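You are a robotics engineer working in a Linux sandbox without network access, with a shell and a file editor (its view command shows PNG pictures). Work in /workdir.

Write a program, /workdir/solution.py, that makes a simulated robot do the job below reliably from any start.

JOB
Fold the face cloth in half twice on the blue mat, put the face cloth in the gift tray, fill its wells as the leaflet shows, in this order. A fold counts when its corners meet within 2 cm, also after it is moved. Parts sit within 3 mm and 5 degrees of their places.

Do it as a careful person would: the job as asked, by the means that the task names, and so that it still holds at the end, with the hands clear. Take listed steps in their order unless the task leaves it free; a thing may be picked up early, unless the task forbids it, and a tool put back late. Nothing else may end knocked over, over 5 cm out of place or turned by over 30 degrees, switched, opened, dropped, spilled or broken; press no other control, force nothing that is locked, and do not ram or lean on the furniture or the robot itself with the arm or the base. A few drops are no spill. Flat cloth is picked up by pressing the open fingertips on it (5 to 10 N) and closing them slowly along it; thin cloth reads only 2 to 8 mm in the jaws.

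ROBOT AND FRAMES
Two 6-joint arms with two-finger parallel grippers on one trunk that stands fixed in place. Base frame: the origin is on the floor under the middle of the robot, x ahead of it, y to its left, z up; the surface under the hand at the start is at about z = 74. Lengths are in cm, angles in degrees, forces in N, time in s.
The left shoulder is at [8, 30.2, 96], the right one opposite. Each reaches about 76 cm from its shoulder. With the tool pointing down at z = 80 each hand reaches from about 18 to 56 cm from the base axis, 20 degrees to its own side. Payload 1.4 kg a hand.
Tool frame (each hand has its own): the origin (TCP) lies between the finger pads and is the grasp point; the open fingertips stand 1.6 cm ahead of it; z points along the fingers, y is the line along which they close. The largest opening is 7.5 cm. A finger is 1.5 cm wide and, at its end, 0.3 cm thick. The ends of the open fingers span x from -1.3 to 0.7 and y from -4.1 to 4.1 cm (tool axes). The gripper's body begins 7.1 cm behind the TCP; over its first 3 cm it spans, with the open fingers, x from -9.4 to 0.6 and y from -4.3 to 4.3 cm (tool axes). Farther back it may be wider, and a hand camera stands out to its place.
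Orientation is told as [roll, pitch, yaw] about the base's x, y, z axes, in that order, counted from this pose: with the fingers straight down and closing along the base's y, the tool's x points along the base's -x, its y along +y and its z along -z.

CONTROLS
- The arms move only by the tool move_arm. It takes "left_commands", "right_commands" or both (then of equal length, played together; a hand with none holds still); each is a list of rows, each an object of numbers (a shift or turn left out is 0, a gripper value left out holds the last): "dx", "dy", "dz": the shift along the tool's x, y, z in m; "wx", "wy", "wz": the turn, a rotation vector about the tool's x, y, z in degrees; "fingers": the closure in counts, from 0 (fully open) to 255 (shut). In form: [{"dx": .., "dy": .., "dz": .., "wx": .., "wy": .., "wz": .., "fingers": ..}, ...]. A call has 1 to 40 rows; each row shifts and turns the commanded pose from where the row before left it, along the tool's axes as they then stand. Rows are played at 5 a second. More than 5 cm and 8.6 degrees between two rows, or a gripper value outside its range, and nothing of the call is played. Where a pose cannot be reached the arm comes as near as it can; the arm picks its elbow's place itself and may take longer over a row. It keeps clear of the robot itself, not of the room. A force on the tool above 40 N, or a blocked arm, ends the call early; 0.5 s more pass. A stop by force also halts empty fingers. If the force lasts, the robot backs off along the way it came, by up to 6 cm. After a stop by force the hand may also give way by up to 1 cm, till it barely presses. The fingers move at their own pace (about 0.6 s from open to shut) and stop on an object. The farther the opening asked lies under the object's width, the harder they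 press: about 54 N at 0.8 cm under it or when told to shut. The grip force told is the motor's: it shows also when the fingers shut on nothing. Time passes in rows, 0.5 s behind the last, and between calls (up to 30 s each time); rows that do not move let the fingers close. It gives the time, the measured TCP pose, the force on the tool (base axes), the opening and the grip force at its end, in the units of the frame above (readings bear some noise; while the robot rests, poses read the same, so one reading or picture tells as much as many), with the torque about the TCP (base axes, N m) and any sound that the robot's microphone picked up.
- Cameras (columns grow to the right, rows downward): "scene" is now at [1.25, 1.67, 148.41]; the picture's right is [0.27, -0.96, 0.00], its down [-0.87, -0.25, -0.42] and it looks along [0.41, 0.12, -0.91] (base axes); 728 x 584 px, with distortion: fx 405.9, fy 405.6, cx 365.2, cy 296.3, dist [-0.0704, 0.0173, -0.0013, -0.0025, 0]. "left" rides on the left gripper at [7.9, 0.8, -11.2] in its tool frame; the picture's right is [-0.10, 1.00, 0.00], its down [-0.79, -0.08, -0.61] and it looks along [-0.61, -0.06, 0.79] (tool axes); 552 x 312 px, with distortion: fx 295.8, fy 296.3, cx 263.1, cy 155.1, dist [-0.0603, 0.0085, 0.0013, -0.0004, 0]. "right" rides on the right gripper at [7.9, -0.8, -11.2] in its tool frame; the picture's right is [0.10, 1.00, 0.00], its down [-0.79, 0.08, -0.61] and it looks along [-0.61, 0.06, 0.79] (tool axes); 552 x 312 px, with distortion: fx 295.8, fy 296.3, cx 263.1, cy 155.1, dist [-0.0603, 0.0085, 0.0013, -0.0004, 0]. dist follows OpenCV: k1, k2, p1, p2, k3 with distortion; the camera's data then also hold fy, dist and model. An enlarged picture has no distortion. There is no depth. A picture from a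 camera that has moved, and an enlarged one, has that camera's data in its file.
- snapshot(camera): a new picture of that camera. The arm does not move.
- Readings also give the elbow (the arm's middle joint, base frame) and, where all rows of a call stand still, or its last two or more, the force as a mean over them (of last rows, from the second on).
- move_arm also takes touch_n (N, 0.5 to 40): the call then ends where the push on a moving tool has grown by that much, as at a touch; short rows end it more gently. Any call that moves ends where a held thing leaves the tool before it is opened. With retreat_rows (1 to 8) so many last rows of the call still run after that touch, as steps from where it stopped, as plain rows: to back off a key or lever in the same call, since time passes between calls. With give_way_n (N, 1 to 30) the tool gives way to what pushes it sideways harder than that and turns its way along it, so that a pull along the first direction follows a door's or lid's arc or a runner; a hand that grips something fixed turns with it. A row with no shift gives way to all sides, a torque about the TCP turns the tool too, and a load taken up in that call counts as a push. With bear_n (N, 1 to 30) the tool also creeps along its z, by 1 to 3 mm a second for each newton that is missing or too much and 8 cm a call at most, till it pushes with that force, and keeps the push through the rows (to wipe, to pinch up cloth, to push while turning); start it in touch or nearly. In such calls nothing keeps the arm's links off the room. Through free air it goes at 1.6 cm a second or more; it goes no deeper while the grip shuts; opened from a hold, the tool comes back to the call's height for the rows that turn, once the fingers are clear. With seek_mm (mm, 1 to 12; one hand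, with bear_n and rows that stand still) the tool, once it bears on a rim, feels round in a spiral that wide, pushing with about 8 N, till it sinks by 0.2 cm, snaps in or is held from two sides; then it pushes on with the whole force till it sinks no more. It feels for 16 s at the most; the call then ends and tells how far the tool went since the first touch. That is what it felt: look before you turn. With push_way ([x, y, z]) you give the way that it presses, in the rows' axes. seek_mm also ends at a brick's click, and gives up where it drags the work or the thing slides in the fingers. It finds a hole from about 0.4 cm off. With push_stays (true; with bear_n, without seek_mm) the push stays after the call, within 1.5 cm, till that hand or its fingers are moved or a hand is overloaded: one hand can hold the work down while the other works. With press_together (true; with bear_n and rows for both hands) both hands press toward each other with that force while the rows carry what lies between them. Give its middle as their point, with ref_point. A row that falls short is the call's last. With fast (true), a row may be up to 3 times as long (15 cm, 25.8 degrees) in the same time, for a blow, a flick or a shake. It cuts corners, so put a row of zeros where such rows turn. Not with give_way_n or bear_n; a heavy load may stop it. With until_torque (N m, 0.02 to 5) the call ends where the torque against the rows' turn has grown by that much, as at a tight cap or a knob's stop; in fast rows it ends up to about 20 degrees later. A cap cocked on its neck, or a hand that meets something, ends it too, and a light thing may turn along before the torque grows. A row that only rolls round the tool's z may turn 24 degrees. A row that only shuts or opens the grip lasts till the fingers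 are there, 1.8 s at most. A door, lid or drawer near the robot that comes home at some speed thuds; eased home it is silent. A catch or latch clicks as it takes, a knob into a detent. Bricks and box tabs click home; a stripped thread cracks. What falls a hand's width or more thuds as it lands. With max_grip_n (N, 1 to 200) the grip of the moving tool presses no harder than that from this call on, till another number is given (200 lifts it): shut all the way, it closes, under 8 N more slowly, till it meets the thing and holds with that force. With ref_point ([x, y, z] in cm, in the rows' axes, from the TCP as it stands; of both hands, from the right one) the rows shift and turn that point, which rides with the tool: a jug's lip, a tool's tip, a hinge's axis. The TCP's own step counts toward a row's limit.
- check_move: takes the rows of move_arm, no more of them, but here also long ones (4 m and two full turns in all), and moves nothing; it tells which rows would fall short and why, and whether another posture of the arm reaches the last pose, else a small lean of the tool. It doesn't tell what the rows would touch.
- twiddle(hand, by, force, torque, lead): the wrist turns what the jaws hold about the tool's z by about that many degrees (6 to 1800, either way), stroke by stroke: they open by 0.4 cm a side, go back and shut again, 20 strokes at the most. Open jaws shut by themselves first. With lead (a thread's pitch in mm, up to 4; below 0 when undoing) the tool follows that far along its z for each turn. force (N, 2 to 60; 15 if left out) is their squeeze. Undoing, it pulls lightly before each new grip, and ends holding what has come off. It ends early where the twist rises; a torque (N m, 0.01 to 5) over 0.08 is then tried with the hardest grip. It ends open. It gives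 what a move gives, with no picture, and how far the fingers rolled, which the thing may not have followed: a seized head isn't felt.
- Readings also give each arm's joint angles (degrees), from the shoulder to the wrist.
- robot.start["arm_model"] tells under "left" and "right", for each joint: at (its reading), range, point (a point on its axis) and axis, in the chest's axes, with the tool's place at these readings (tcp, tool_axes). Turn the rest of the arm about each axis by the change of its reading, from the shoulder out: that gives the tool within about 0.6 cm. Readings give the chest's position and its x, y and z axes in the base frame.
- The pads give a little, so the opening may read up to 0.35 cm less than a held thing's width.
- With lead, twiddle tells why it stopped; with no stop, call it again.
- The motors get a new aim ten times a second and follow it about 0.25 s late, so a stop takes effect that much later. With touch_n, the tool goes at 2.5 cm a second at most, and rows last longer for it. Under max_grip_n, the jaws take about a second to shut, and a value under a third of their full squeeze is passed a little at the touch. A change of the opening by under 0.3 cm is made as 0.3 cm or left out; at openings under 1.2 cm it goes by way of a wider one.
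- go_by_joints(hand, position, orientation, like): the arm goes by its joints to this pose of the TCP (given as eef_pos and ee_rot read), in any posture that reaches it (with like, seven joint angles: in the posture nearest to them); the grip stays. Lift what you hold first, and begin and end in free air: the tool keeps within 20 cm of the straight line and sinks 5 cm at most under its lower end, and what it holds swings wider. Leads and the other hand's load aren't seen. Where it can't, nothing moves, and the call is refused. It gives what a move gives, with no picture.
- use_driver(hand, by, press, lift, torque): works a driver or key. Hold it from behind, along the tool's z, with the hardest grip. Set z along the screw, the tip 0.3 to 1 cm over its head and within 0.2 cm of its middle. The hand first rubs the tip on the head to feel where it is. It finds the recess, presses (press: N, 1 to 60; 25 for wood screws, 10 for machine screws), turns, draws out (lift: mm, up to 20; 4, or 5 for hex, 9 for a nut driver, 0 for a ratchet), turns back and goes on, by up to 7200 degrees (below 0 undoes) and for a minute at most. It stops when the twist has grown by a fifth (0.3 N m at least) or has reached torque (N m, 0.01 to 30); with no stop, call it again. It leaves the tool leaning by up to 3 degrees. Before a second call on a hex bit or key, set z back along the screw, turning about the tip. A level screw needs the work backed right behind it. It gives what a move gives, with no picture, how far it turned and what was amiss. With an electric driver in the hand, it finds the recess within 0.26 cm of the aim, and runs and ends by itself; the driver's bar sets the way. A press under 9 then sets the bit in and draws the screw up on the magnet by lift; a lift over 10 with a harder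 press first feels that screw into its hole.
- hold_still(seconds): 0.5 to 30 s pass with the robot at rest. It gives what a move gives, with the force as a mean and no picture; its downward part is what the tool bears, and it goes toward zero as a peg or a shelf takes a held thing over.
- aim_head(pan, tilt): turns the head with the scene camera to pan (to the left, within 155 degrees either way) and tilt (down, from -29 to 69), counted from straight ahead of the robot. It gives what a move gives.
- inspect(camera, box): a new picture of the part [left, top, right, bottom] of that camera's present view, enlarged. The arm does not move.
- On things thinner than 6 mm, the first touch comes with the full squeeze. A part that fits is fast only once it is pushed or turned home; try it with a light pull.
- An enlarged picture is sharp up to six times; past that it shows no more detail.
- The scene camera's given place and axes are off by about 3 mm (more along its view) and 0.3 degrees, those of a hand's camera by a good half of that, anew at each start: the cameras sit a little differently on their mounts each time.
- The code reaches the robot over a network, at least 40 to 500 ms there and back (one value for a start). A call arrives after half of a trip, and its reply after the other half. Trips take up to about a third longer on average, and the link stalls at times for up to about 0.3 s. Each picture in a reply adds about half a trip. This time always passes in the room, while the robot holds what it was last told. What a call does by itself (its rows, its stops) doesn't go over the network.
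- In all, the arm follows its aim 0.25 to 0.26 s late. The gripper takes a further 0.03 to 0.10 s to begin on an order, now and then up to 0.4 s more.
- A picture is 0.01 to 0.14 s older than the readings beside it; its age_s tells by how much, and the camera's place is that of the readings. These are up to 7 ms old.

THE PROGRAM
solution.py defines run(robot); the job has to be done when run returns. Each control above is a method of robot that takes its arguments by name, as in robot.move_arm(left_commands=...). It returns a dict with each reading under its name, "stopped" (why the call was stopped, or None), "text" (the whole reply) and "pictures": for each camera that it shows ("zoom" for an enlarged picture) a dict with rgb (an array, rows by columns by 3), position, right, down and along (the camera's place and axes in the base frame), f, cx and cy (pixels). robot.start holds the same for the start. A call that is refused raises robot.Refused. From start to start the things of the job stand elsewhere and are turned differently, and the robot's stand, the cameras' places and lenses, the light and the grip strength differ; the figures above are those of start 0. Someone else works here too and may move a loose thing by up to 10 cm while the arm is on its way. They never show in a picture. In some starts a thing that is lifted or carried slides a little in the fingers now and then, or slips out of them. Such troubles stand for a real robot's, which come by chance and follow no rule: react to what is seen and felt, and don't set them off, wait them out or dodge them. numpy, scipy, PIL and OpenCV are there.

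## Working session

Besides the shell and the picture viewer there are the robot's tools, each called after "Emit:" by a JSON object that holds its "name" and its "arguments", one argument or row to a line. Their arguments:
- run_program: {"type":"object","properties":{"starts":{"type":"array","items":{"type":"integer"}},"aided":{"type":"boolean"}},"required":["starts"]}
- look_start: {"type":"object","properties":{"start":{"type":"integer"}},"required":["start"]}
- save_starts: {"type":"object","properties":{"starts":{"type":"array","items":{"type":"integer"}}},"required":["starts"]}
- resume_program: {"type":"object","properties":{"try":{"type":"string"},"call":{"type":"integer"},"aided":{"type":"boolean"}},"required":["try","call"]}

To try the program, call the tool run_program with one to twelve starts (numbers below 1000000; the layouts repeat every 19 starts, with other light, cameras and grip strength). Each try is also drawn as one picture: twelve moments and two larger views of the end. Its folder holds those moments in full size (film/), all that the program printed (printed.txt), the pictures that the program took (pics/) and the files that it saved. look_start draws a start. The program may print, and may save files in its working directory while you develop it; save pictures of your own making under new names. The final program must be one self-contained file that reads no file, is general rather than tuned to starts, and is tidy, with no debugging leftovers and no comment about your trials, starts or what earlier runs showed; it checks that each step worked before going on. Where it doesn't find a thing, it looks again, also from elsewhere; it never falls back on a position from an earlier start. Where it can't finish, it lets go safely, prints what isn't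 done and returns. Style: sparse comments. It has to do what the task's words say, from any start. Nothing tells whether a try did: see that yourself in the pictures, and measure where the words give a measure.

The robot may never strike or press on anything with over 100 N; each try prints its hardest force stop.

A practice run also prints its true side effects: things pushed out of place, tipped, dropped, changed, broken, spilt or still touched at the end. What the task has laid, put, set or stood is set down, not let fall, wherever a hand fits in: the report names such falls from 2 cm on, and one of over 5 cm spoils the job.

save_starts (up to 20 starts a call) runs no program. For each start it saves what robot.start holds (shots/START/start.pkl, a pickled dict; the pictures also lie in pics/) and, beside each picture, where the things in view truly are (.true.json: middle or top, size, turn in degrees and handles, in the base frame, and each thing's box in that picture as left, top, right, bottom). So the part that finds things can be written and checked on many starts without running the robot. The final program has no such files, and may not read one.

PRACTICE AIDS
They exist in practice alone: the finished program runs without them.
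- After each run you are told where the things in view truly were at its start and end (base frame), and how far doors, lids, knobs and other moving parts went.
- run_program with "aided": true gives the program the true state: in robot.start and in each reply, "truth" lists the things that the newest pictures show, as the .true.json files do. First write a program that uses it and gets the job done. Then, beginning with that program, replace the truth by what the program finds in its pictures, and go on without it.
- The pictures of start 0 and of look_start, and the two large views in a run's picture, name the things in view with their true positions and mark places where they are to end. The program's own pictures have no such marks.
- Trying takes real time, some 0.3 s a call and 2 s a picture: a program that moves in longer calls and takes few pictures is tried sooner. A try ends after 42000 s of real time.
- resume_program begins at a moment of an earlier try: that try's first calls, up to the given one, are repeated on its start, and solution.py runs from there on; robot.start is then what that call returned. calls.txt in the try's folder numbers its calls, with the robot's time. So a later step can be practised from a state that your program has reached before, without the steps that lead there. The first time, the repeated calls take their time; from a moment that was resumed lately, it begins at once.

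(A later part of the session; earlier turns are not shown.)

```bash
cd /workdir; cat tools/t76.py; cat tools/t78.py
```

```text
"""corner offsets (a, b) relative to corner 1 on the mat after fold 2 and in the tray after letting go; tuning"""
import sys,re,pickle,glob,numpy as np
np.set_printoptions(precision=2,suppress=True,linewidth=200)
def load(r):
    L=open(r+'/log.txt').read().split('\n')
    st={}
    with open(r+'/state.pkl','rb') as f:
        while True:
            try: st.update(pickle.load(f))
            except EOFError: break
    _,ahead,side=list(st.values())[0]
    C=lambda l:np.array(eval(re.search(r'\[\[.*\]\]',l)[0]))
    i=[k for k,l in enumerate(L) if '== fold_twice' in l][0];j=[k for k,l in enumerate(L) if '== to_tray' in l][0]
    a=np.radians(ahead);M=np.array([[np.cos(a),np.sin(a)],[side*np.sin(a),-side*np.cos(a)]])
    c0=C([l for l in L if '== fold_once' in l][0]);u=c0[:,:2]@M.T;order=np.lexsort((c0[:,2],u[:,1]<u[:,1].mean()));order=order[[0,1,3,2]]
    one=c0[order][:,:2]@M.T
    mat=C(L[i])[order][:,:2]@M.T
    rows=[l for l in L[i:j] if re.search(r' \d+r .*\[\[',l)]
    k=[n for n,l in enumerate(rows) if re.search(r' [78]r .* o[4567]\.\d\d',l) and 'bear_n' not in l][-1]
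    # heading of the lay-down from the hand's motion
    P=lambda l:np.array(re.search(r'[lr]\[([-\d. ]+)\] e',l)[1].split(),float)
    m=[l for l in L[i:j+1] if '## laid' in l]
    if m:
        d={int(a):(float(b),float(c)) for a,b,c in re.findall(r'(\d)\((\S+) (\S+) \S+\)',m[0])}
        tray=np.array([d[o] for o in order])*[1,-side]
    else:
        v=P(rows[k-5])[:2]-P(rows[k-1])[:2];an=np.arctan2(v[1],v[0])
        tray=C(rows[k+1])[order][:,:2]@np.array([[np.cos(an),np.sin(an)],[side*np.sin(an),-side*np.cos(an)]]).T
    return np.r_[one[1]-one[0],one[2]-one[3]],mat-mat[0],tray-tray[0]
def mx(c): return np.linalg.norm(c[...,:,None,:]-c[...,None,:,:],axis=-1).max((-1,-2))
if __name__=='__main__':
    D={}
    for r in sorted(sum((glob.glob('/workdir/data/r%s_*'%n) for n in sys.argv[1:]),[])):
        try: D[r[-7:]]=load(r)
        except Exception as e: print(r,repr(e));continue
        o,m,t=D[r[-7:]];print(r[-7:],'one',o,'mat',m[1:].ravel().round(1),'%.1f'%mx(m),'d',(t-m)[1:].ravel().round(1),'%.1f'%mx(t))
    last=[k for k in D if k[:3]==sys.argv[-1]]
    mats=np.array([D[k][1] for k in last]);ds=np.array([v[2]-v[1] for v in D.values()])
    print('mat',mats.mean(0)[1:].ravel(),mats.std(0)[1:].ravel());print('d',ds.mean(0)[1:].ravel(),ds.std(0)[1:].ravel())
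    def sh(s): return np.array([[0,0],[s[0],s[2]],[s[1]+s[3],s[4]-s[2]],[s[3],s[4]]])
    rng=np.random.default_rng(0);noise=rng.normal(0,0.12,(len(mats),len(ds),4,2))
    def cost(s):
        m=mats[:,None]+sh(s)+noise;v=np.maximum(mx(m),mx(m+ds[None]))
        return (1/(1+np.exp(-(v-1.9)/0.12))).mean(),(v>2).mean(),np.median(v)
    from scipy.optimize import minimize
    print('now',cost(np.zeros(5)));r=minimize(lambda s:cost(s)[0],np.zeros(5),method='Powell');print('static lead, moving lead, aside, end shift, end run',r.x,cost(r.x))
"""second fold: flap and landing"""
import sys,glob,subprocess,re,numpy as np
np.set_printoptions(precision=1,suppress=True,linewidth=200)
g=lambda l:np.array(re.findall(r'\((\S+) (\S+) (\S+)\)',l),float)
for r in sorted(sum((glob.glob('data/r%s_*'%n) for n in sys.argv[1:]),[])):
    L=subprocess.run(['python3','tools/t67.py',r],capture_output=True,text=True).stdout.strip().split('\n')
    side=L[0].split()[3];S=[l for l in L if 'sighted' in l];L=[l for l in L[1:] if re.match(r' ?\d+r',l)]
    o=[float(re.search(r' o(\S+)',l)[1]) for l in L]
    p=[n for n,l in enumerate(L) if l.startswith('10r') and o[n]<1.5 and o[n-1]>4][-1]
    k=[n for n in range(p,len(L)) if o[n]>4][0]
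    a,b,c,d,e=g(L[p-1]),g(L[p]),g(L[k-1]),g(L[k]),g(L[-1])
    raw=open(r+'/log.txt').read();raw=raw[raw.index('== fold_once'):raw.index('== fold_twice')]
    s=re.findall(r'sighted \w+ (\S+) .* lean (\S+)',raw);on=re.search(r'onto_end (\S+)',raw)
    print(r[-7:],side.rjust(2),L[0][4],'lean',s[-1][1].rjust(3),'n',len(s),'sight',s[-1][0].rjust(5),'depth %.1f'%(a[0,1]+2.43-a[4,1]),'flap %.1f'%(27.7-(b[1,1]-b[0,1]-0.35)),'drag %4.1f'%(b[1,1]-a[1,1]),'o%.2f'%o[p+1],
      'onto',on[1].rjust(5) if on else '','hand %.1f z%.1f'%(c[0,1]-c[2,1],c[0,2]),'held %4.1f %4.1f'%tuple(c[3:,1]-c[0,1]),'open %4.1f %4.1f'%tuple(d[3:,1]-c[0,1]),'land %.1f %.1f'%tuple(e[3:,1]-c[0,1]),'err %4.1f'%((e[3,1]+e[4,1]-e[1,1]-e[2,1])/2),'sum %.1f'%(e[3,1]-e[4,1]+e[2,1]-e[1,1]),L[-1][-5:])
```

```bash
cd /workdir; cat exp/log.py exp/full.py exp/cloth.py; cat tools/keep.sh; cat tools/t107.py
```

```text
import pickle, time, traceback
np.set_printoptions(precision=1, suppress=True, linewidth=200)
TRAYS = {0: [43.5, -9.1], 1: [34.8, -13.6], 2: [33.3, 1.6], 3: [38.1, -16.0], 4: [35.0, -18.1], 5: [38.8, -7.8], 6: [37.2, -21.2], 7: [36.2, -16.1], 8: [38.7, -21.5], 9: [35.4, -2.5], 10: [47.1, -3.0], 11: [32.5, -17.3], 12: [42.7, 0.9], 13: [35.2, -19.8], 14: [35.6, -18.7], 15: [36.8, -6.4], 16: [33.3, -14.8], 17: [33.2, -5.3], 18: [35.6, -12.1]}
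ARM_MODEL = {'left': {'at': [-7.2, 15.17, 0.0, 92.04, 72.65, 90.25, -7.48], 'range': [[-148.0, 173.0], [-88.0, 118.0], [0.0, 0.0], [2.0, 175.0], [-88.0, 88.0], [2.0, 178.0], [-118.0, 118.0]], 'point': [[6.0, 30.0, -4.09], [7.98, 30.25, 0.0], [7.98, 30.25, 0.0], [14.84, 31.11, 25.48], [39.82, 34.27, 23.96], [43.76, 34.77, 16.57], [39.85, 34.29, 13.03]], 'axis': [[0.0, 0.0, -1.0], [-0.1253, 0.9921, 0.0], [0.0, 0.0, 0.0], [-0.1253, 0.9921, 0.0], [-0.1253, 0.9921, 0.0], [0.9921, 0.1253, 0.0025], [-0.0019, -0.0046, 1.0]], 'slides': [False, False, False, False, False, False, False], 'tcp': [35.47, 34.37, -0.08], 'tool_axes': [[-1.0, 0.0049, -0.0019], [0.0049, 1.0, 0.0046], [0.0019, 0.0046, -1.0]]}, 'right': {'at': [49.86, 28.6, 0.0, 73.27, 77.72, 89.64, 49.62], 'range': [[-148.0, 173.0], [-88.0, 118.0], [0.0, 0.0], [2.0, 175.0], [-88.0, 88.0], [2.0, 178.0], [-118.0, 118.0]], 'point': [[6.0, -30.0, -4.09], [7.29, -28.47, 0.0], [7.29, -28.47, 0.0], [15.43, -18.81, 23.18], [31.68, 0.46, 24.01], [34.27, 3.52, 16.64], [31.72, 0.54, 13.08]], 'axis': [[0.0, 0.0, 1.0], [-0.7645, 0.6446, 0.0], [0.0, 0.0, 0.0], [-0.7645, 0.6446, 0.0], [-0.7645, 0.6446, 0.0], [-0.6446, -0.7645, -0.0072], [-0.0001, 0.0096, -1.0]], 'slides': [False, False, False, False, False, False, False], 'tcp': [27.32, 0.64, -0.01], 'tool_axes': [[-1.0, -0.0042, 0.0001], [-0.0042, 0.9999, 0.0096], [-0.0001, 0.0096, -1.0]]}}
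T0, STATE, LOG = time.time(), {'time': 0, 'truth': {}}, []


def log(*a):
    with open('log.txt', 'a') as f:
        print('%4.0f/%4.0f' % (STATE['time'], time.time() - T0), *a, file=f)


def remember(reply):
    STATE['time'], STATE['reply'] = reply.get('time', STATE['time']), reply
    for t in reply.get('truth', []):
        if 'centre' in t:
            STATE['truth'][t['name']] = dict(t, time=STATE['time'])


def cloth():
    t = STATE['truth'].get('face cloth')
    return '' if not t else str(t['own_corners']).replace(', ', ',') + ' o%.2f t%.1f' % (t['lies_open'], t['top_z']) + ' (old)' * (t['time'] < STATE['time'] - 1)


def mismatch():
    t = STATE['truth'].get('face cloth')
    if not t:
        return ''
    c = np.array(t['own_corners'])[:, :2]
    return ' '.join('%d%d:%.1f' % (i, j, dist(c[i], c[j])) for i, j in ((0, 3), (1, 2), (0, 1), (2, 3), (0, 2), (1, 3)) if dist(c[i], c[j]) < 12)


_note, _play = Body.note, Body.play


def note(self, reply):
    remember(reply)
    return _note(self, reply)


def play(self, rows, may_stop=False, **options):
    try:
        return _play(self, rows, may_stop, **options)
    finally:
        r = STATE['reply']
        log('  ', '%dr' % max(map(len, rows.values())), *(k for k in options if k != 'push_way'), r['stopped'] or '',
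            *('%s%s e%s Fz%.0f o%.2f' % (h.name[0], h.p, (10 * (h.p - h.aim[0])).round().astype(int), r[h.name + '_force'][2], h.opening) for h in rows),
            cloth() if STATE.get('cloth') else '')
        if r['stopped'] or any('out of reach' in k for k in r):
            log('TEXT', r['text'].replace('\n', ' | ')[:900])


Body.note, Body.play = note, play


def traced(cls, *names):
    for name in names:
        def wrapper(self, *a, _f=getattr(cls, name), _n=name, **k):
            log('>', _n)
            out = _f(self, *a, **k)
            if out is not None:
                log('<', _n, str(out).replace('\n', '')[:200])
            return out
        setattr(cls, name, wrapper)


def layout(robot):
    remember(robot.start)
    robot.start.setdefault('arm_model', ARM_MODEL)
    t = STATE['truth'].get('gift tray')
    return min(TRAYS, key=lambda n: dist(TRAYS[n], t['centre'][:2])) if t else -1


def rel(ahead):
    c = np.array(STATE['truth']['face cloth']['own_corners'])[:, :2]
    M = np.array([way(ahead), way(ahead + 90)])[:, :2]
    pairs = [(i, j) for i in range(4) for j in range(i) if dist(c[i], c[j]) < 12]
    return ' '.join('%d-%d(%.1f %.1f)' % (i, j, *(M @ (c[i] - c[j]))) for i, j in pairs if i + j != 2 and i + j != 4) + ' max %.1f' % max([dist(c[i], c[j]) for i, j in pairs] or [99])

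traced(Folder, 'pinch', 'plan_drag', 'laid_corners', 'quad', 'corner_leads', 'unmoved', 'plan_spread', 'back_off')
traced(Worker, 'tray_moved')
traced(Packer, 'try_well', 'back_off')
_fw = fit_wooden


def fit_wooden(view, thing, reaches, hidden=None):
    out = _fw(view, thing, reaches, hidden)
    if reaches[0] == 10:
        log('    wood', type(thing).__name__, thing.pose, '%.2f' % out)
    return out


def dump(w, f):
    pickle.dump({'%.1f' % STATE['time']: ([h.fault.tolist() for h in w.hands], f.ahead, f.side)}, open('state.pkl', 'ab'))


def after(cls, name, then):
    def wrapper(self, *a, _f=getattr(cls, name), **k):
        STATE['good'] = a[0].name if name == 'pack' else STATE.get('good')
        out = _f(self, *a, **k)
        then(self, *a)
        return out
    setattr(cls, name, wrapper)


def cloth_step(name):
    def then(f):
        f.worker.snap()
        dump(f.worker, f)
        if 'face cloth' in STATE['truth']:
            log('==', name, cloth(), f.side, rel(f.ahead))
    after(Folder, name, then)


for _n in ('fold_once', 'fold_twice', 'to_tray'):
    cloth_step(_n)
after(Packer, 'pack', lambda k, g: log('==', g.name, true_good(g.name)))
after(Worker, 'get_ready', lambda w: (log('== ready', *[(len(h.looks), h.fault[:6]) for h in w.hands], *['%s %.2f' % (n, f.score) for n, f in w.found.items()]), STATE.update(cloth=1)))
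_sighted = Folder.sighted


def sighted(self, hold, height):
    out = _sighted(self, hold, height)
    log('    sighted', hold.hand.name, 'none' if out is hold else '%.2f' % ((out.edge - hold.edge) @ -way(hold.inward)), hold.edge, '%.0f' % hold.inward, 'lean', hold.lean)
    return out


Folder.sighted = sighted
_onto = Folder.onto_end


def onto_end(self, hold, corner):
    out = _onto(self, hold, corner)
    log('    onto_end %.2f' % ((out.edge - hold.edge) @ way(hold.inward)))
    return out


Folder.onto_end = onto_end
traced(Folder, 'put_back')
_bear = Packer.bear


def bear(self, hand, force, rows, **k):
    g = hand.load.good
    if force == 5 and NAMES[g.name] in STATE['truth']:
        t, tr = STATE['truth'][NAMES[g.name]], STATE['truth']['gift tray']
        off = np.array(t['centre']) - tr['centre'] - turn(UP, tr['yaw'] + 90) @ at(TRUE_WELL[g.name], 0)
        log('    AIM', g.name, hand.name, 'lean', hand.load.lean, 'w', hand.load.width, (10 * off @ turn(UP, heading(-hand.R[:, 0]))).round()[:2])
    return _bear(self, hand, force, rows, **k)


Packer.bear = bear
_run = run


def run(robot):
    log('layout', layout(robot))
    try:
        _run(robot)
    except Exception as e:
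        log(traceback.format_exc())
        print(repr(e))
    robot.aim_head(pan=0, tilt=58)
    t = STATE['truth'].get('gift tray')
    if t:
        w = Body(robot)
        w.zoom(w.snap(), np.array(t['centre']) + grid((-17, 17), (-17, 17), [0]))
        log('== end', *[n + ' ' + true_good(n).split('WELL')[-1] for n in NAMES], _cloth(), rel(0))


def _run(robot):
    w = Worker(robot)
    f = Folder(w)
    w.get_ready()
    f.fold_and_pack()
#!/bin/bash
# keep.sh RUN: copy logs and pkls
cd /workdir; for d in runs/$1_start*; do n=${d##*start}; mkdir -p data/r$1_$n; cp $d/log.txt $d/*.pkl data/r$1_$n/ 2>/dev/null; done
"""pooled tuning: each run's mean is taken out"""
import sys;sys.path.insert(0,'/workdir/tools')
from t76 import *
from scipy.optimize import minimize
M,T,means=[],[],{}
for n in sys.argv[1:]:
    R=[]
    for r in sorted(glob.glob('/workdir/data/r%s_*'%n)):
        try: R.append(load(r))
        except Exception: pass
    R=[x for x in R if abs(x[0][0]-0.4)<1.0];m=np.array([x[1] for x in R]);t=np.array([x[2] for x in R]);means[n]=m.mean(0)
    print(n,len(R),'mat',m.mean(0)[1:].ravel(),'tray',t.mean(0)[1:].ravel());M+=list(m-m.mean(0));T+=list(t-m.mean(0))
M,T=np.array(M),np.array(T);print('sd mat',M.std(0)[1:].ravel(),'tray',T.std(0)[1:].ravel())
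X=np.c_[M[:,1:].reshape(-1,6),T[:,1:].reshape(-1,6)];S=np.random.default_rng(0).multivariate_normal(X.mean(0),np.cov(X.T)*1.1,20000).reshape(-1,2,3,2);S=np.concatenate([0*S[:,:,:1],S],2)
def sh(s): return np.array([[0,0],[s[0],s[2]],[s[1]+s[3],s[4]-s[2]],[s[3],s[4]]])
def sides(c): return np.linalg.norm(c-np.roll(c,1,-2),axis=-1).max(-1)
def rates(s):
    c=S+base+sh(s);return np.array([(mx(c).max(1)>2).mean(),(mx(c)[:,1]>2).mean(),(sides(c).max(1)>2).mean()])
def soft(s):
    c=S+base+sh(s);f=lambda v:(1/(1+np.exp(-(v-2)/0.05))).mean();return f(mx(c).max(1))+f(mx(c)[:,1])+2*f(sides(c).max(1))
base=means[sys.argv[-1]];r=minimize(soft,np.zeros(5),method='Powell')
print('last run: strict both, strict tray, sides',rates(np.zeros(5)),'\nstatic lead, moving lead, aside, end shift, end run',r.x,rates(r.x),'best mat mean',(base+sh(r.x))[1:].ravel())
```

```bash
cd /workdir; cat src/i_worker.py src/g_clothsee.py src/e_colour.py
```

```text
class Worker(Body):
    """The robot at the table: what it has seen there, and its ways between the things."""
    PARKED = {'left': (116, 33, 99, 0, 0, 0), 'right': (-35, 24, 98, 0, 0, 0)}
    GAZES = ((24, 58), (50, 62), (-8, 62))

    def __init__(self, robot):
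        super().__init__(robot)
        self.room = Room()
        self.gaze = self.view = self.mat = self.mat_front = self.mat_area = self.back = None
        self.tray = self.board = self.ground = None
        self.goods, self.found, self.packed, self.cloth_packed = make_goods(), {}, [], False
        self.doubts, self.trail = [], 52

    def raised(self, hand, pose, z):
        """That pose, lifted to at least z and drawn in as far as the arm needs for it."""
        polar = hand.kin.polar(*pose)
        if polar[2] >= z:
            return pose
        x = grid(np.arange(0, 12, 1.5), np.arange(0, 31, 10))
        x = x[np.argsort(x[:, 0] + x[:, 1] / 5)]
        polar[2] = z
        p, R = hand.kin.pose(polar - x[:, :1] * [0, 1, 0, 0, 0, 0] - x[:, 1:] * [0, 0, 0, 0, 0, 1])
        best = np.minimum(hand.margin(p, R), 2.5).argmax()
        return p[best], R[best]

    def route(self, hand, p, R):
        """The way up, and the way round and down to this pose, as low as it can be."""
        hand.resync()
        load, enough, bulges = (None, 1.5, (0,)) if hand.load is None else (hand.load.points, 1.1, (0, 5, -5, 10, -10, 15, -15))
        for z, bulge in product(np.arange(MAT_Z + 3, MAT_Z + 27, 1.5 if load is None else 0.8), bulges):
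            start, goal = self.raised(hand, hand.aim, z), self.raised(hand, (p, R), z)
            poses = hand.kin.arc(start, goal, 48, bulge)
            if bulge and hand.margin(*poses)[4:-4].min() < 3:
                continue
            gaps = self.room.clearance(hand, *poses, hand.opening, (), load)
            if gaps.min() > enough or gaps.min() > min(gaps[0], gaps[-1]) - 0.2 and z > MAT_Z + 12:
                break
        else:
            bulge = 0
        count = 1 + int(max(dist(start[0], goal[0]) / 6 + abs(bulge) / 2, np.linalg.norm(to_rotvec(start[1].T @ goal[1])) / 22,
                            abs(hand.kin.polar(*start)[3] - hand.kin.polar(*goal)[3]) / 22))
        onward = list(zip(*hand.kin.arc(start, goal, count, bulge))) + [(p, R)] * int(goal[0][2] > p[2] + 0.01)
        return [start] * (start is not hand.aim), onward

    def travel(self, hand, p, R):
        up, onward = self.route(hand, p, R)
        if up:
            self.move({hand: up})
            self.settle([hand], 0.4, 1)
        self.move({hand: onward}, step=4.3 if hand.load is None else 3.1)

    def parked(self, hand):
        return dist(hand.p, hand.kin.pose(self.PARKED[hand.name])[0]) < 3

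    def park(self, *hands):
        paths = {hand: sum(self.route(hand, *hand.kin.pose(self.PARKED[hand.name])), [])
                 for hand in hands or self.hands if not self.parked(hand)}
        if paths:
            length = max(map(len, paths.values()))
            self.move({hand: path + path[-1:] * (length - len(path)) for hand, path in paths.items()})

    def turn_head(self, gaze):
        if gaze != self.gaze:
            self.robot.aim_head(pan=gaze[0], tilt=gaze[1])
            self.gaze, self.view = gaze, self.snap()

    def find_mat(self):
        self.turn_head(self.GAZES[0])
        self.mat = mat_colour(self.view, cover(self.view, [at(rectangle((18, 35), (42, 20)), MAT_Z)]))
        blue = colour_shares(self.view, self.mat)['mat']
        strip = grid(np.arange(20.5, 40, 0.25), np.arange(-5, 45, 1.0), [MAT_Z]).reshape(-1, 50, 3)
        rows = sample(blue, self.view.project(strip)).mean(1)
        self.mat_front = strip[np.argmax(rows > 0.6 * rows.max()), 0, 0]
        patches = ndi.label(ndi.binary_opening(blue > 0.5, iterations=2))[0]
        largest = patches == 1 + np.bincount(patches.ravel(), minlength=2)[1:].argmax()
        self.mat_area = outline_round(self.view.on_level(np.argwhere(largest)[::7, ::-1], MAT_Z))

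    def spot_wooden(self, kind, known, hiding=()):
        """The tray or the board, where it was known to be or elsewhere in view; None if it is not made out."""
        for thing, enough in [(copy.copy(known), 0.6)] * (known is not None) + [(None, 0.5)]:
            if thing is None:
                view = self.snap()
                thing = search_wooden(view, kind, self.robot_in(view) | cover(view, hiding), known)
            view = self.zoom(self.view, thing.box(), 10)
            hidden = self.robot_in(view) | cover(view, list(hiding) + (self.contents(thing) if kind is Tray else []))
            if fit_wooden(view, thing, (10, 6, 4, 3, 2), hidden) > enough:
                return thing

    def find_wooden(self, kind, known):
        for gaze in self.GAZES:
            self.turn_head(gaze)
            thing = self.spot_wooden(kind, known)
            if thing:
                break
        self.turn_head(self.GAZES[0])
        if not thing:
            raise Mishap('the %s is not to be seen' % kind.__name__.lower())
        return thing

    def find_tray(self):
        self.note_tray(self.find_wooden(Tray, self.tray))

    def tray_moved(self, hiding=()):
        """Looks, as far as the arms and these solids let it be seen, whether the tray is still in its place."""
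        tray = self.spot_wooden(Tray, self.tray, hiding)
        if tray and dist(tray.box(), self.tray.box()).max() > 0.7:
            self.hold_still(2)
            self.note_tray(self.spot_wooden(Tray, tray, hiding) or tray)
            return True
        return False

    def note_tray(self, tray):
        self.tray = tray
        self.room.put('tray', tray.solids())
        self.room.put('cloth', self.cloth_solid(tray))
        for good in self.packed:
            self.place(seated(good, tray))
        self.back = max(59.0, tray.box()[:, 0].max() + 2)
        self.room.put('leaflet', [at(rectangle((15, 45), (self.back + 15 + step / 3, 10)), MAT_Z + step + 6) for step in range(0, 25, 6)])

    def cloth_solid(self, tray):
        return [tray.world(grid((-14.7, 1.7), (-8.2, 8.2), (0.5, 4.0)))] * self.cloth_packed

    def contents(self, tray):
        return self.cloth_solid(tray) + [seated(good, tray).solid() for good in self.packed]

    def place(self, found):
        self.found[found.good.name] = found
        self.room.put(found.good.name, [found.solid()])

    def lose(self, good, near):
        """Forgets where a good is; the search for it begins near there."""
        self.found.pop(good.name, None)
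        self.room.put(good.name, [])
        self.trail = near[1]

    def doubt(self, found):
        self.doubts.append(found)
        self.lose(found.good, found.p)

    def others(self, good):
        return [found.solid() for found in self.found.values() if found.good is not good]

    def sight(self, view, near, hiding=(), floor=0.0):
        return Sight(view, self.mat, near, self.robot_in(view) | cover(view, hiding), floor)

    def follow_goods(self):
        """Fits the loose goods anew where they were, and forgets those that have gone."""
        known = [found for found in self.found.values() if found.good not in self.packed]
        if known:
            points = np.vstack([found.solid() for found in known])
            sight = self.sight(self.zoom(self.view, points, 12), points.mean(0))
        for before in known:
            found = refit(sight, before, self.ground, (0.3, 0.3, 3, 3, 3), (0.2, 0.15, 0.1, 0.08, 0.08))
            self.place(found)
            if found.score < max(0.7, 0.8 * before.score):
                self.lose(found.good, found.p)

    def search(self, goods, area, hiding=()):
        """The likeliest poses of these goods in that part of the table."""
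        view = self.zoom(self.view, [at(area, MAT_Z), at(area, MAT_Z + 6)])
        sight = self.sight(view, at(area.mean(0), MAT_Z), self.others(None) + list(hiding))
        return [found for found in (seek_good(sight, good, self.ground, area) for good in goods) if found]

    def seek_goods(self):
        """Searches the mat, part by part, and then the tray for the goods whose places are not known."""
        def lost():
            return [good for good in self.goods if good.name not in self.found]
        strips = [(self.trail, 0.0)] + [(y, 0.1) for y in (52, 14, -22) if abs(y - self.trail) > 8]
        parts = [(rectangle((23, 26), (37, y)), [self.tray.box()], odds) for y, odds in strips] + [(self.tray.box()[:4, :2], [], 0.2)]
        options = []
        for gaze, (area, hiding, odds) in product(self.GAZES, parts):
            if not lost():
                break
            self.turn_head(gaze)
            for found in self.search(lost(), area, hiding):
                doubts = sum(doubt.good is found.good and dist(doubt.p, found.p) < 2.5 for doubt in self.doubts)
                options.append((found.score - odds - 0.12 * doubts, found))
            enough = 1.03 if hiding else 0.8 if gaze != self.GAZES[-1] else 0.62
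            for worth, found in sorted(options, key=lambda option: -option[0]):
                if worth > enough and found.good in lost():
                    self.place(found)
        self.turn_head(self.GAZES[0])

    def close_look(self, found):
        """The good's pose from an enlarged picture, whichever way up it lies."""
        sight, good = self.sight(self.zoom(self.view, found.solid(), 12), found.p), found.good
        other = seek_good(sight, good, self.ground, circle(4, found.p[:2])) or found
        options = [found, other] + [other.flipped()] * (turns_left(other.R) == 1)
        fits = [refit(sight, one, self.ground, (0.2, 0.2, 3, 6, 6), FINE) for one in options]
        best, lead = max(fits, key=lambda fit: fit.score), 0.1 if turns_left(found.R) else 0.04
        best = best if best.score > fits[0].score + lead else fits[0]
        self.place(best.flipped() if sight.reads_upside_down(best) else best)
        return self.found[good.name]

    def survey(self):
        self.find_tray()
        self.board = self.find_wooden(Board, self.board)
        self.room.put('board', [self.board.box()])
        self.ground = Ground(self.board, self.tray, self.cloth_packed)
        self.follow_goods()
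        self.seek_goods()

    def fingers_in(self, view, hand):
        return cover(view, [solid @ hand.R.T + hand.p for solid in finger_solids(hand.opening)], 4)

    def robot_in(self, view):
        """A mask of the arms and their stand in a picture of the scene camera."""
        cube, solids = grid((-1, 1), (-1, 1), (-1, 1)), [STAND]
        for hand in self.hands:
            joints = hand.kin.chain(hand.p, hand.R)[1][1:5]
            solids += [np.vstack([a + 4.5 * cube, b + 4.5 * cube]) for a, b in zip(joints, joints[1:])]
            parts = finger_solids(hand.opening) + [CAMERA + 2 * cube, hand.kin.wrist + UP * 3 + 4.5 * cube]
            parts += [] if hand.load is None else [hand.load.points]
            solids += [part @ hand.R.T + hand.p for part in parts]
        return cover(view, solids, 2)

    def view_tray(self, hand):
        """Looks at the tray with the wrist turned three ways, and more if a look fails."""
        x = grid(np.arange(-180, 180, 15), np.arange(-10, 41, 10), (-20, 0, 20), (22, 26, 30, 34), (2, 8))
        R = grip_axes(*x[:, :3].T)
        gaze = R @ unit([-0.55, 0, 0.84])
        p = self.tray.world(x[:, 4:] * [1, 0, 0]) - gaze * x[:, 3:4] - R @ CAMERA
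        fit = np.nonzero((p[:, 2] > MAT_Z + 9) & (self.room.ease(hand, p, R, 7.5) > 1.9))[0]
        roll = hand.kin.chain(p[fit], R[fit])[0][:, 5]
        cost = x[fit, 3] / 8 + 3 * gaze[fit, 2] + abs(x[fit, 2]) / 60 - x[fit, 4] / 12
        for tried, wanted in enumerate((-70, 0, 70, 35, -35)):
            if len(hand.looks) >= 3 or tried - len(hand.looks) > 1 or not len(fit):
                break
            best = fit[np.argmin(cost + abs(roll - wanted) / 20)]
            self.travel(hand, p[best], R[best])
            view = self.snap(hand)
            placed = place_camera(view, self.tray, self.fingers_in(view, hand), (6.0, 2.0) if len(hand.looks) < 2 else (2.0, 0.7))
            if placed:
                hand.learn(view.shifted(placed[0]), placed[1])
        self.park(hand)

    def calibrate(self, hand):
        """Learns an arm's errors; looks taken while the tray was moved are thrown away."""
        for _ in range(3):
            before = self.tray.box()
            self.view_tray(hand)
            self.find_tray()
            if dist(before, self.tray.box()).max() < 0.4 and len(hand.looks) > 1:
                return
            hand.forget()
        raise Mishap('the %s camera does not make out the tray' % hand.name)

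    def get_ready(self):
        self.park()
        self.find_mat()
        self.survey()
        for hand in self.hands:
            self.calibrate(hand)


CLOTH_SIDE = 27.6
CLOTH_TOP = MAT_Z + 0.6


def cloth_and_mat(view, mat):
    """For each pixel, how likely it shows cloth, and the mat; in deep shade the two differ by hue alone."""
    shares = colour_shares(view, mat)
    rgb = cv2.GaussianBlur(view.rgb, (0, 0), 1.2) + 4.0
    warmth = np.log(rgb[..., 0] / rgb[..., 1] * mat[1] / mat[0])
    shade = rgb[..., 1] < 0.75 * exposed_like(view, mat)[1]
    cloth = shares['cream'] + shares['purple'] + shares['white'] + 0.5 * shares['wood']
    return np.maximum(cloth, shade & (warmth > 0.16)), np.maximum(shares['mat'], shade & (warmth < 0.07))


def warm_share(view, area):
    """For each pixel, from 0 to 1, whether its hue is that of the cloth or of the mat; that area shows both."""
    red, green, blue = np.moveaxis(cv2.GaussianBlur(view.rgb, (0, 0), 1.0) + 2.0, -1, 0)
    warmth = np.log(red * red / (green * blue))
    cold, warm = np.percentile(warmth[area] if area.any() else warmth, (12, 80))
    return np.clip(2 * (warmth - cold) / np.clip(warm - cold, 0.4, 0.8) - 0.5, 0, 1)


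def cloth_mask(view, mat, area, on_wood):
    """The largest patch of cloth within that area of the picture."""
    cloth = sum(map(colour_shares(view, mat).get, ('cream', 'purple', 'white'))) if on_wood else cloth_and_mat(view, mat)[0]
    mask = ndi.binary_opening((cloth > 0.4) & (area > 0)).astype(np.uint8)
    slit = cv2.getStructuringElement(cv2.MORPH_ELLIPSE, (1 + 2 * int(0.7 * view.f[0] / (view.pos[2] - MAT_Z)),) * 2)
    patches, count = ndi.label(cv2.morphologyEx(mask, cv2.MORPH_CLOSE, slit))
    if not count:
        return np.zeros_like(area)
    best = 1 + ndi.sum(cloth, patches, np.arange(1, count + 1)).argmax()
    return ndi.binary_fill_holes(patches == best).astype(np.uint8)


def outline_of(view, mask, levels=(CLOTH_TOP,), gap=0.2):
    """The outline, anticlockwise and evenly spaced, of a slab that fills the mask on each of these levels."""
    rows, cols = np.nonzero(mask[::4, ::4])
    if len(rows) < 20:
        return np.zeros((0, 2))
    seen = view.on_level(4 * np.c_[cols, rows], levels[0])[:, :2]
    cell, low = 0.08, seen.min(0) - 2
    x, y = np.meshgrid(*(np.arange(a, min(b, a + 60), cell) for a, b in zip(low, seen.max(0) + 2)))
    plan = np.min([sample(mask * 255, view.project(at(np.dstack([x, y]), z))) for z in levels], 0)
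    contours = cv2.findContours((plan > 127).astype(np.uint8), cv2.RETR_EXTERNAL, cv2.CHAIN_APPROX_NONE)[0]
    if not contours or max(map(len, contours)) < 60:
        return np.zeros((0, 2))
    points = ndi.gaussian_filter1d(low + cell * max(contours, key=len)[:, 0], 1, axis=0, mode='wrap')
    if cv2.contourArea(points.astype(np.float32), True) < 0:
        points = points[::-1]
    run = np.r_[0, np.cumsum(np.linalg.norm(np.diff(points, axis=0), axis=1))]
    return np.stack([np.interp(np.arange(0, run[-1], gap), run, c) for c in points.T], -1)


def edge_offsets(view, cloth, mat, ends, out, z, span=3.0):
    """How far out from the line between these ends the cloth meets the mat, at each end; None where too little shows."""
    runs, steps = np.linspace(0.03, 0.97, 48), np.arange(-span, span, 0.05)
    px = view.project(at(ends[0] + runs[:, None, None] * (ends[1] - ends[0]) + steps[:, None] * out[:2], z))
    inside, outside = (ndi.uniform_filter1d(sample(share.astype(np.float32), px), 12, axis=1) for share in (cloth, mat))
    score = np.minimum(inside[:, :-16], outside[:, 16:]) + 0.2 * (inside[:, :-16] - inside[:, 16:] - abs(inside[:, 8:-8] - 0.5))
    seen = score.max(1) > 0.65
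    runs, offsets = runs[seen], steps[8:-8][score.argmax(1)][seen]
    if len(runs) < 12 or np.ptp(runs) < 0.4:
        return None
    return least_squares(lambda x: x[0] + (x[1] - x[0]) * runs - offsets, [np.median(offsets)] * 2, loss='cauchy', f_scale=0.15).x


def fit_line(points):
    """A point on the best line, its direction (as the points run), and the points' scatter."""
    mean = points.mean(0)
    _, s, vt = np.linalg.svd(points - mean, full_matrices=False)
    return mean, vt[0] * np.sign(vt[0] @ (points[-1] - points[0])), s[1] / np.sqrt(len(points))


def crossing(one, other):
    return one[0] + one[1] * np.linalg.lstsq(np.c_[one[1], -other[1]], other[0] - one[0], rcond=None)[0][0]


class Corner:
    """A corner of an outline: its place, the headings of its two sides, and how far it is from a crisp right angle."""

    def __init__(self, outline, i, reach=17):
        ring = np.roll(outline, -i, 0)
        ahead, behind = fit_line(ring[2:reach]), fit_line(ring[-2:-reach:-1])
        self.p, self.run = crossing(ahead, behind), 0.2 * i
        self.ahead, self.behind = heading(ahead[1]), heading(behind[1])
        self.angle = (self.behind - self.ahead) % 360
        self.blunt = np.linalg.norm(ring[np.arange(-4, 5)] - self.p, axis=1).min()
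        self.flaw = abs(self.angle - 88) / 30 + self.blunt / 0.3 + (ahead[2] + behind[2]) / 0.15


def corners_of(outline):
    if len(outline) < 60:
        return []
    before, after = outline - np.roll(outline, 8, 0), np.roll(outline, -8, 0) - outline
    bend = np.degrees(np.arctan2(before[:, 0] * after[:, 1] - before[:, 1] * after[:, 0], (before * after).sum(1)))
    peaks = np.nonzero((bend > 45) & (bend == ndi.maximum_filter1d(bend, 13, mode='wrap')))[0]
    return sorted((Corner(outline, i) for i in peaks), key=lambda c: c.flaw)


def corner_pairs(outline):
    """The right and the left corner of each edge that faces away from the robot, the crispest first."""
    corners = [corner for corner in corners_of(outline) if corner.flaw < 2.2]
    pairs = [(a, b) for a, b in product(corners, corners)
             if a.flaw + b.flaw < 3.3 and 23 < (b.run - a.run) % (0.2 * len(outline)) < 33 and a.p[1] < b.p[1]]
    return sorted(pairs, key=lambda pair: pair[0].flaw + pair[1].flaw)[:3]


def quad_of(outline, ahead):
    """The near right, far right, far left and near left corners of a nearly square-cornered outline, or None."""
    if len(outline) < 100:
        return None
    ahead += wrap(cv2.minAreaRect(outline.astype(np.float32))[2] - ahead, 90)
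    sides = []
    for out in ahead + np.array([-90, 0, 90, 180]):
        depth, across = outline @ way(out)[:2], outline @ way(out + 90)[:2]
        middle = abs(across - (across.max() + across.min()) / 2) < 0.38 * np.ptp(across)
        side = middle & (depth > (depth.max() + depth.min()) / 2)
        if side.sum() < 10:
            return None
        sides.append(fit_line(outline[side]))
    if max(side[2] for side in sides) > 0.8:
        return None
    return np.array([crossing(sides[k - 1], sides[k]) for k in range(4)])


# Colours as log ratios to the mat's, with the range of their shading and the tolerance of their hue.
PALETTE = {
    'mat': ((0.0, 0.0, 0.0), (-0.7, 0.15), 0.06),
    'cream': ((0.74, 0.5, 0.24), (-0.75, 0.1), 0.06),
    'white': ((0.85, 0.66, 0.47), (-0.2, 0.3), 0.05),
    'wood': ((0.66, 0.3, -0.1), (-0.3, 0.15), 0.07),
    'brown': ((0.3, -0.12, -0.6), (-0.8, 0.2), 0.08),
    'amber': ((0.3, -0.7, -1.7), (-0.6, 0.3), 0.25),
    'cyan': ((0.2, 0.5, 0.5), (-0.9, 0.25), 0.09),
    'purple': ((0.55, 0.1, 0.35), (-1.0, 0.2), 0.1),
    'black': ((-0.5, -0.66, -0.8), (-1.0, 0.3), 0.1),
}
COLOURS = list(PALETTE)


def mat_colour(view, area):
    """The colour of the bluest large part of that area of the picture."""
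    px = cv2.blur(view.rgb, (5, 5))[area > 0].astype(float)
    blue = np.log((px[:, 2] + 10) / (px[:, 0] + 10))
    lo, hi = np.percentile(blue, (70, 92))
    return np.median(px[(blue >= lo) & (blue <= hi)], 0)


def exposed_like(view, mat):
    """The mat's colour at this picture's exposure."""
    px = cv2.blur(view.rgb, (5, 5))[::3, ::3].reshape(-1, 3).astype(float) + 1
    gain = px[:, 0] / mat[0]
    off = np.abs(np.log(px / np.minimum(gain[:, None] * mat + 1, 256))).max(1)
    same = (off < 0.07) & (px[:, 0] < 240) & (px[:, 0] > 30)
    return mat * np.percentile(gain[same], 60) if same.mean() > 0.02 else mat * 125 / mat[0]


def colour_shares(view, mat):
    """For each pixel, how likely each colour of the palette is."""
    levels = np.log(np.arange(48) * 255 / 47 + 8).astype(np.float32)
    table = np.stack(np.meshgrid(levels, levels, levels, indexing='ij'), -1).reshape(-1, 3)
    mat, likely = exposed_like(view, mat), []
    for ratio, (dark, light), tolerance in PALETTE.values():
        cost = np.inf
        for shade in np.linspace(dark, light, 7):
            d = table - np.log(np.minimum(mat * np.exp(np.add(ratio, shade)), 255) + 8).astype(np.float32)
            level = d.mean(1)
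            cost = np.minimum(cost, (((d - level[:, None]) ** 2).sum(1)) / tolerance ** 2 + (level / 0.15) ** 2)
        likely.append((1 + cost / 4) ** -3)
    likely = np.stack(likely, -1)
    likely /= 0.5 * (likely.max(1) + likely.sum(1))[:, None] + 0.004
    index = np.round(cv2.GaussianBlur(view.rgb, (0, 0), 0.8) * (47 / 255)).astype(int) @ [48 * 48, 48, 1]
    return dict(zip(COLOURS, np.moveaxis(likely[index], -1, 0).copy()))
```

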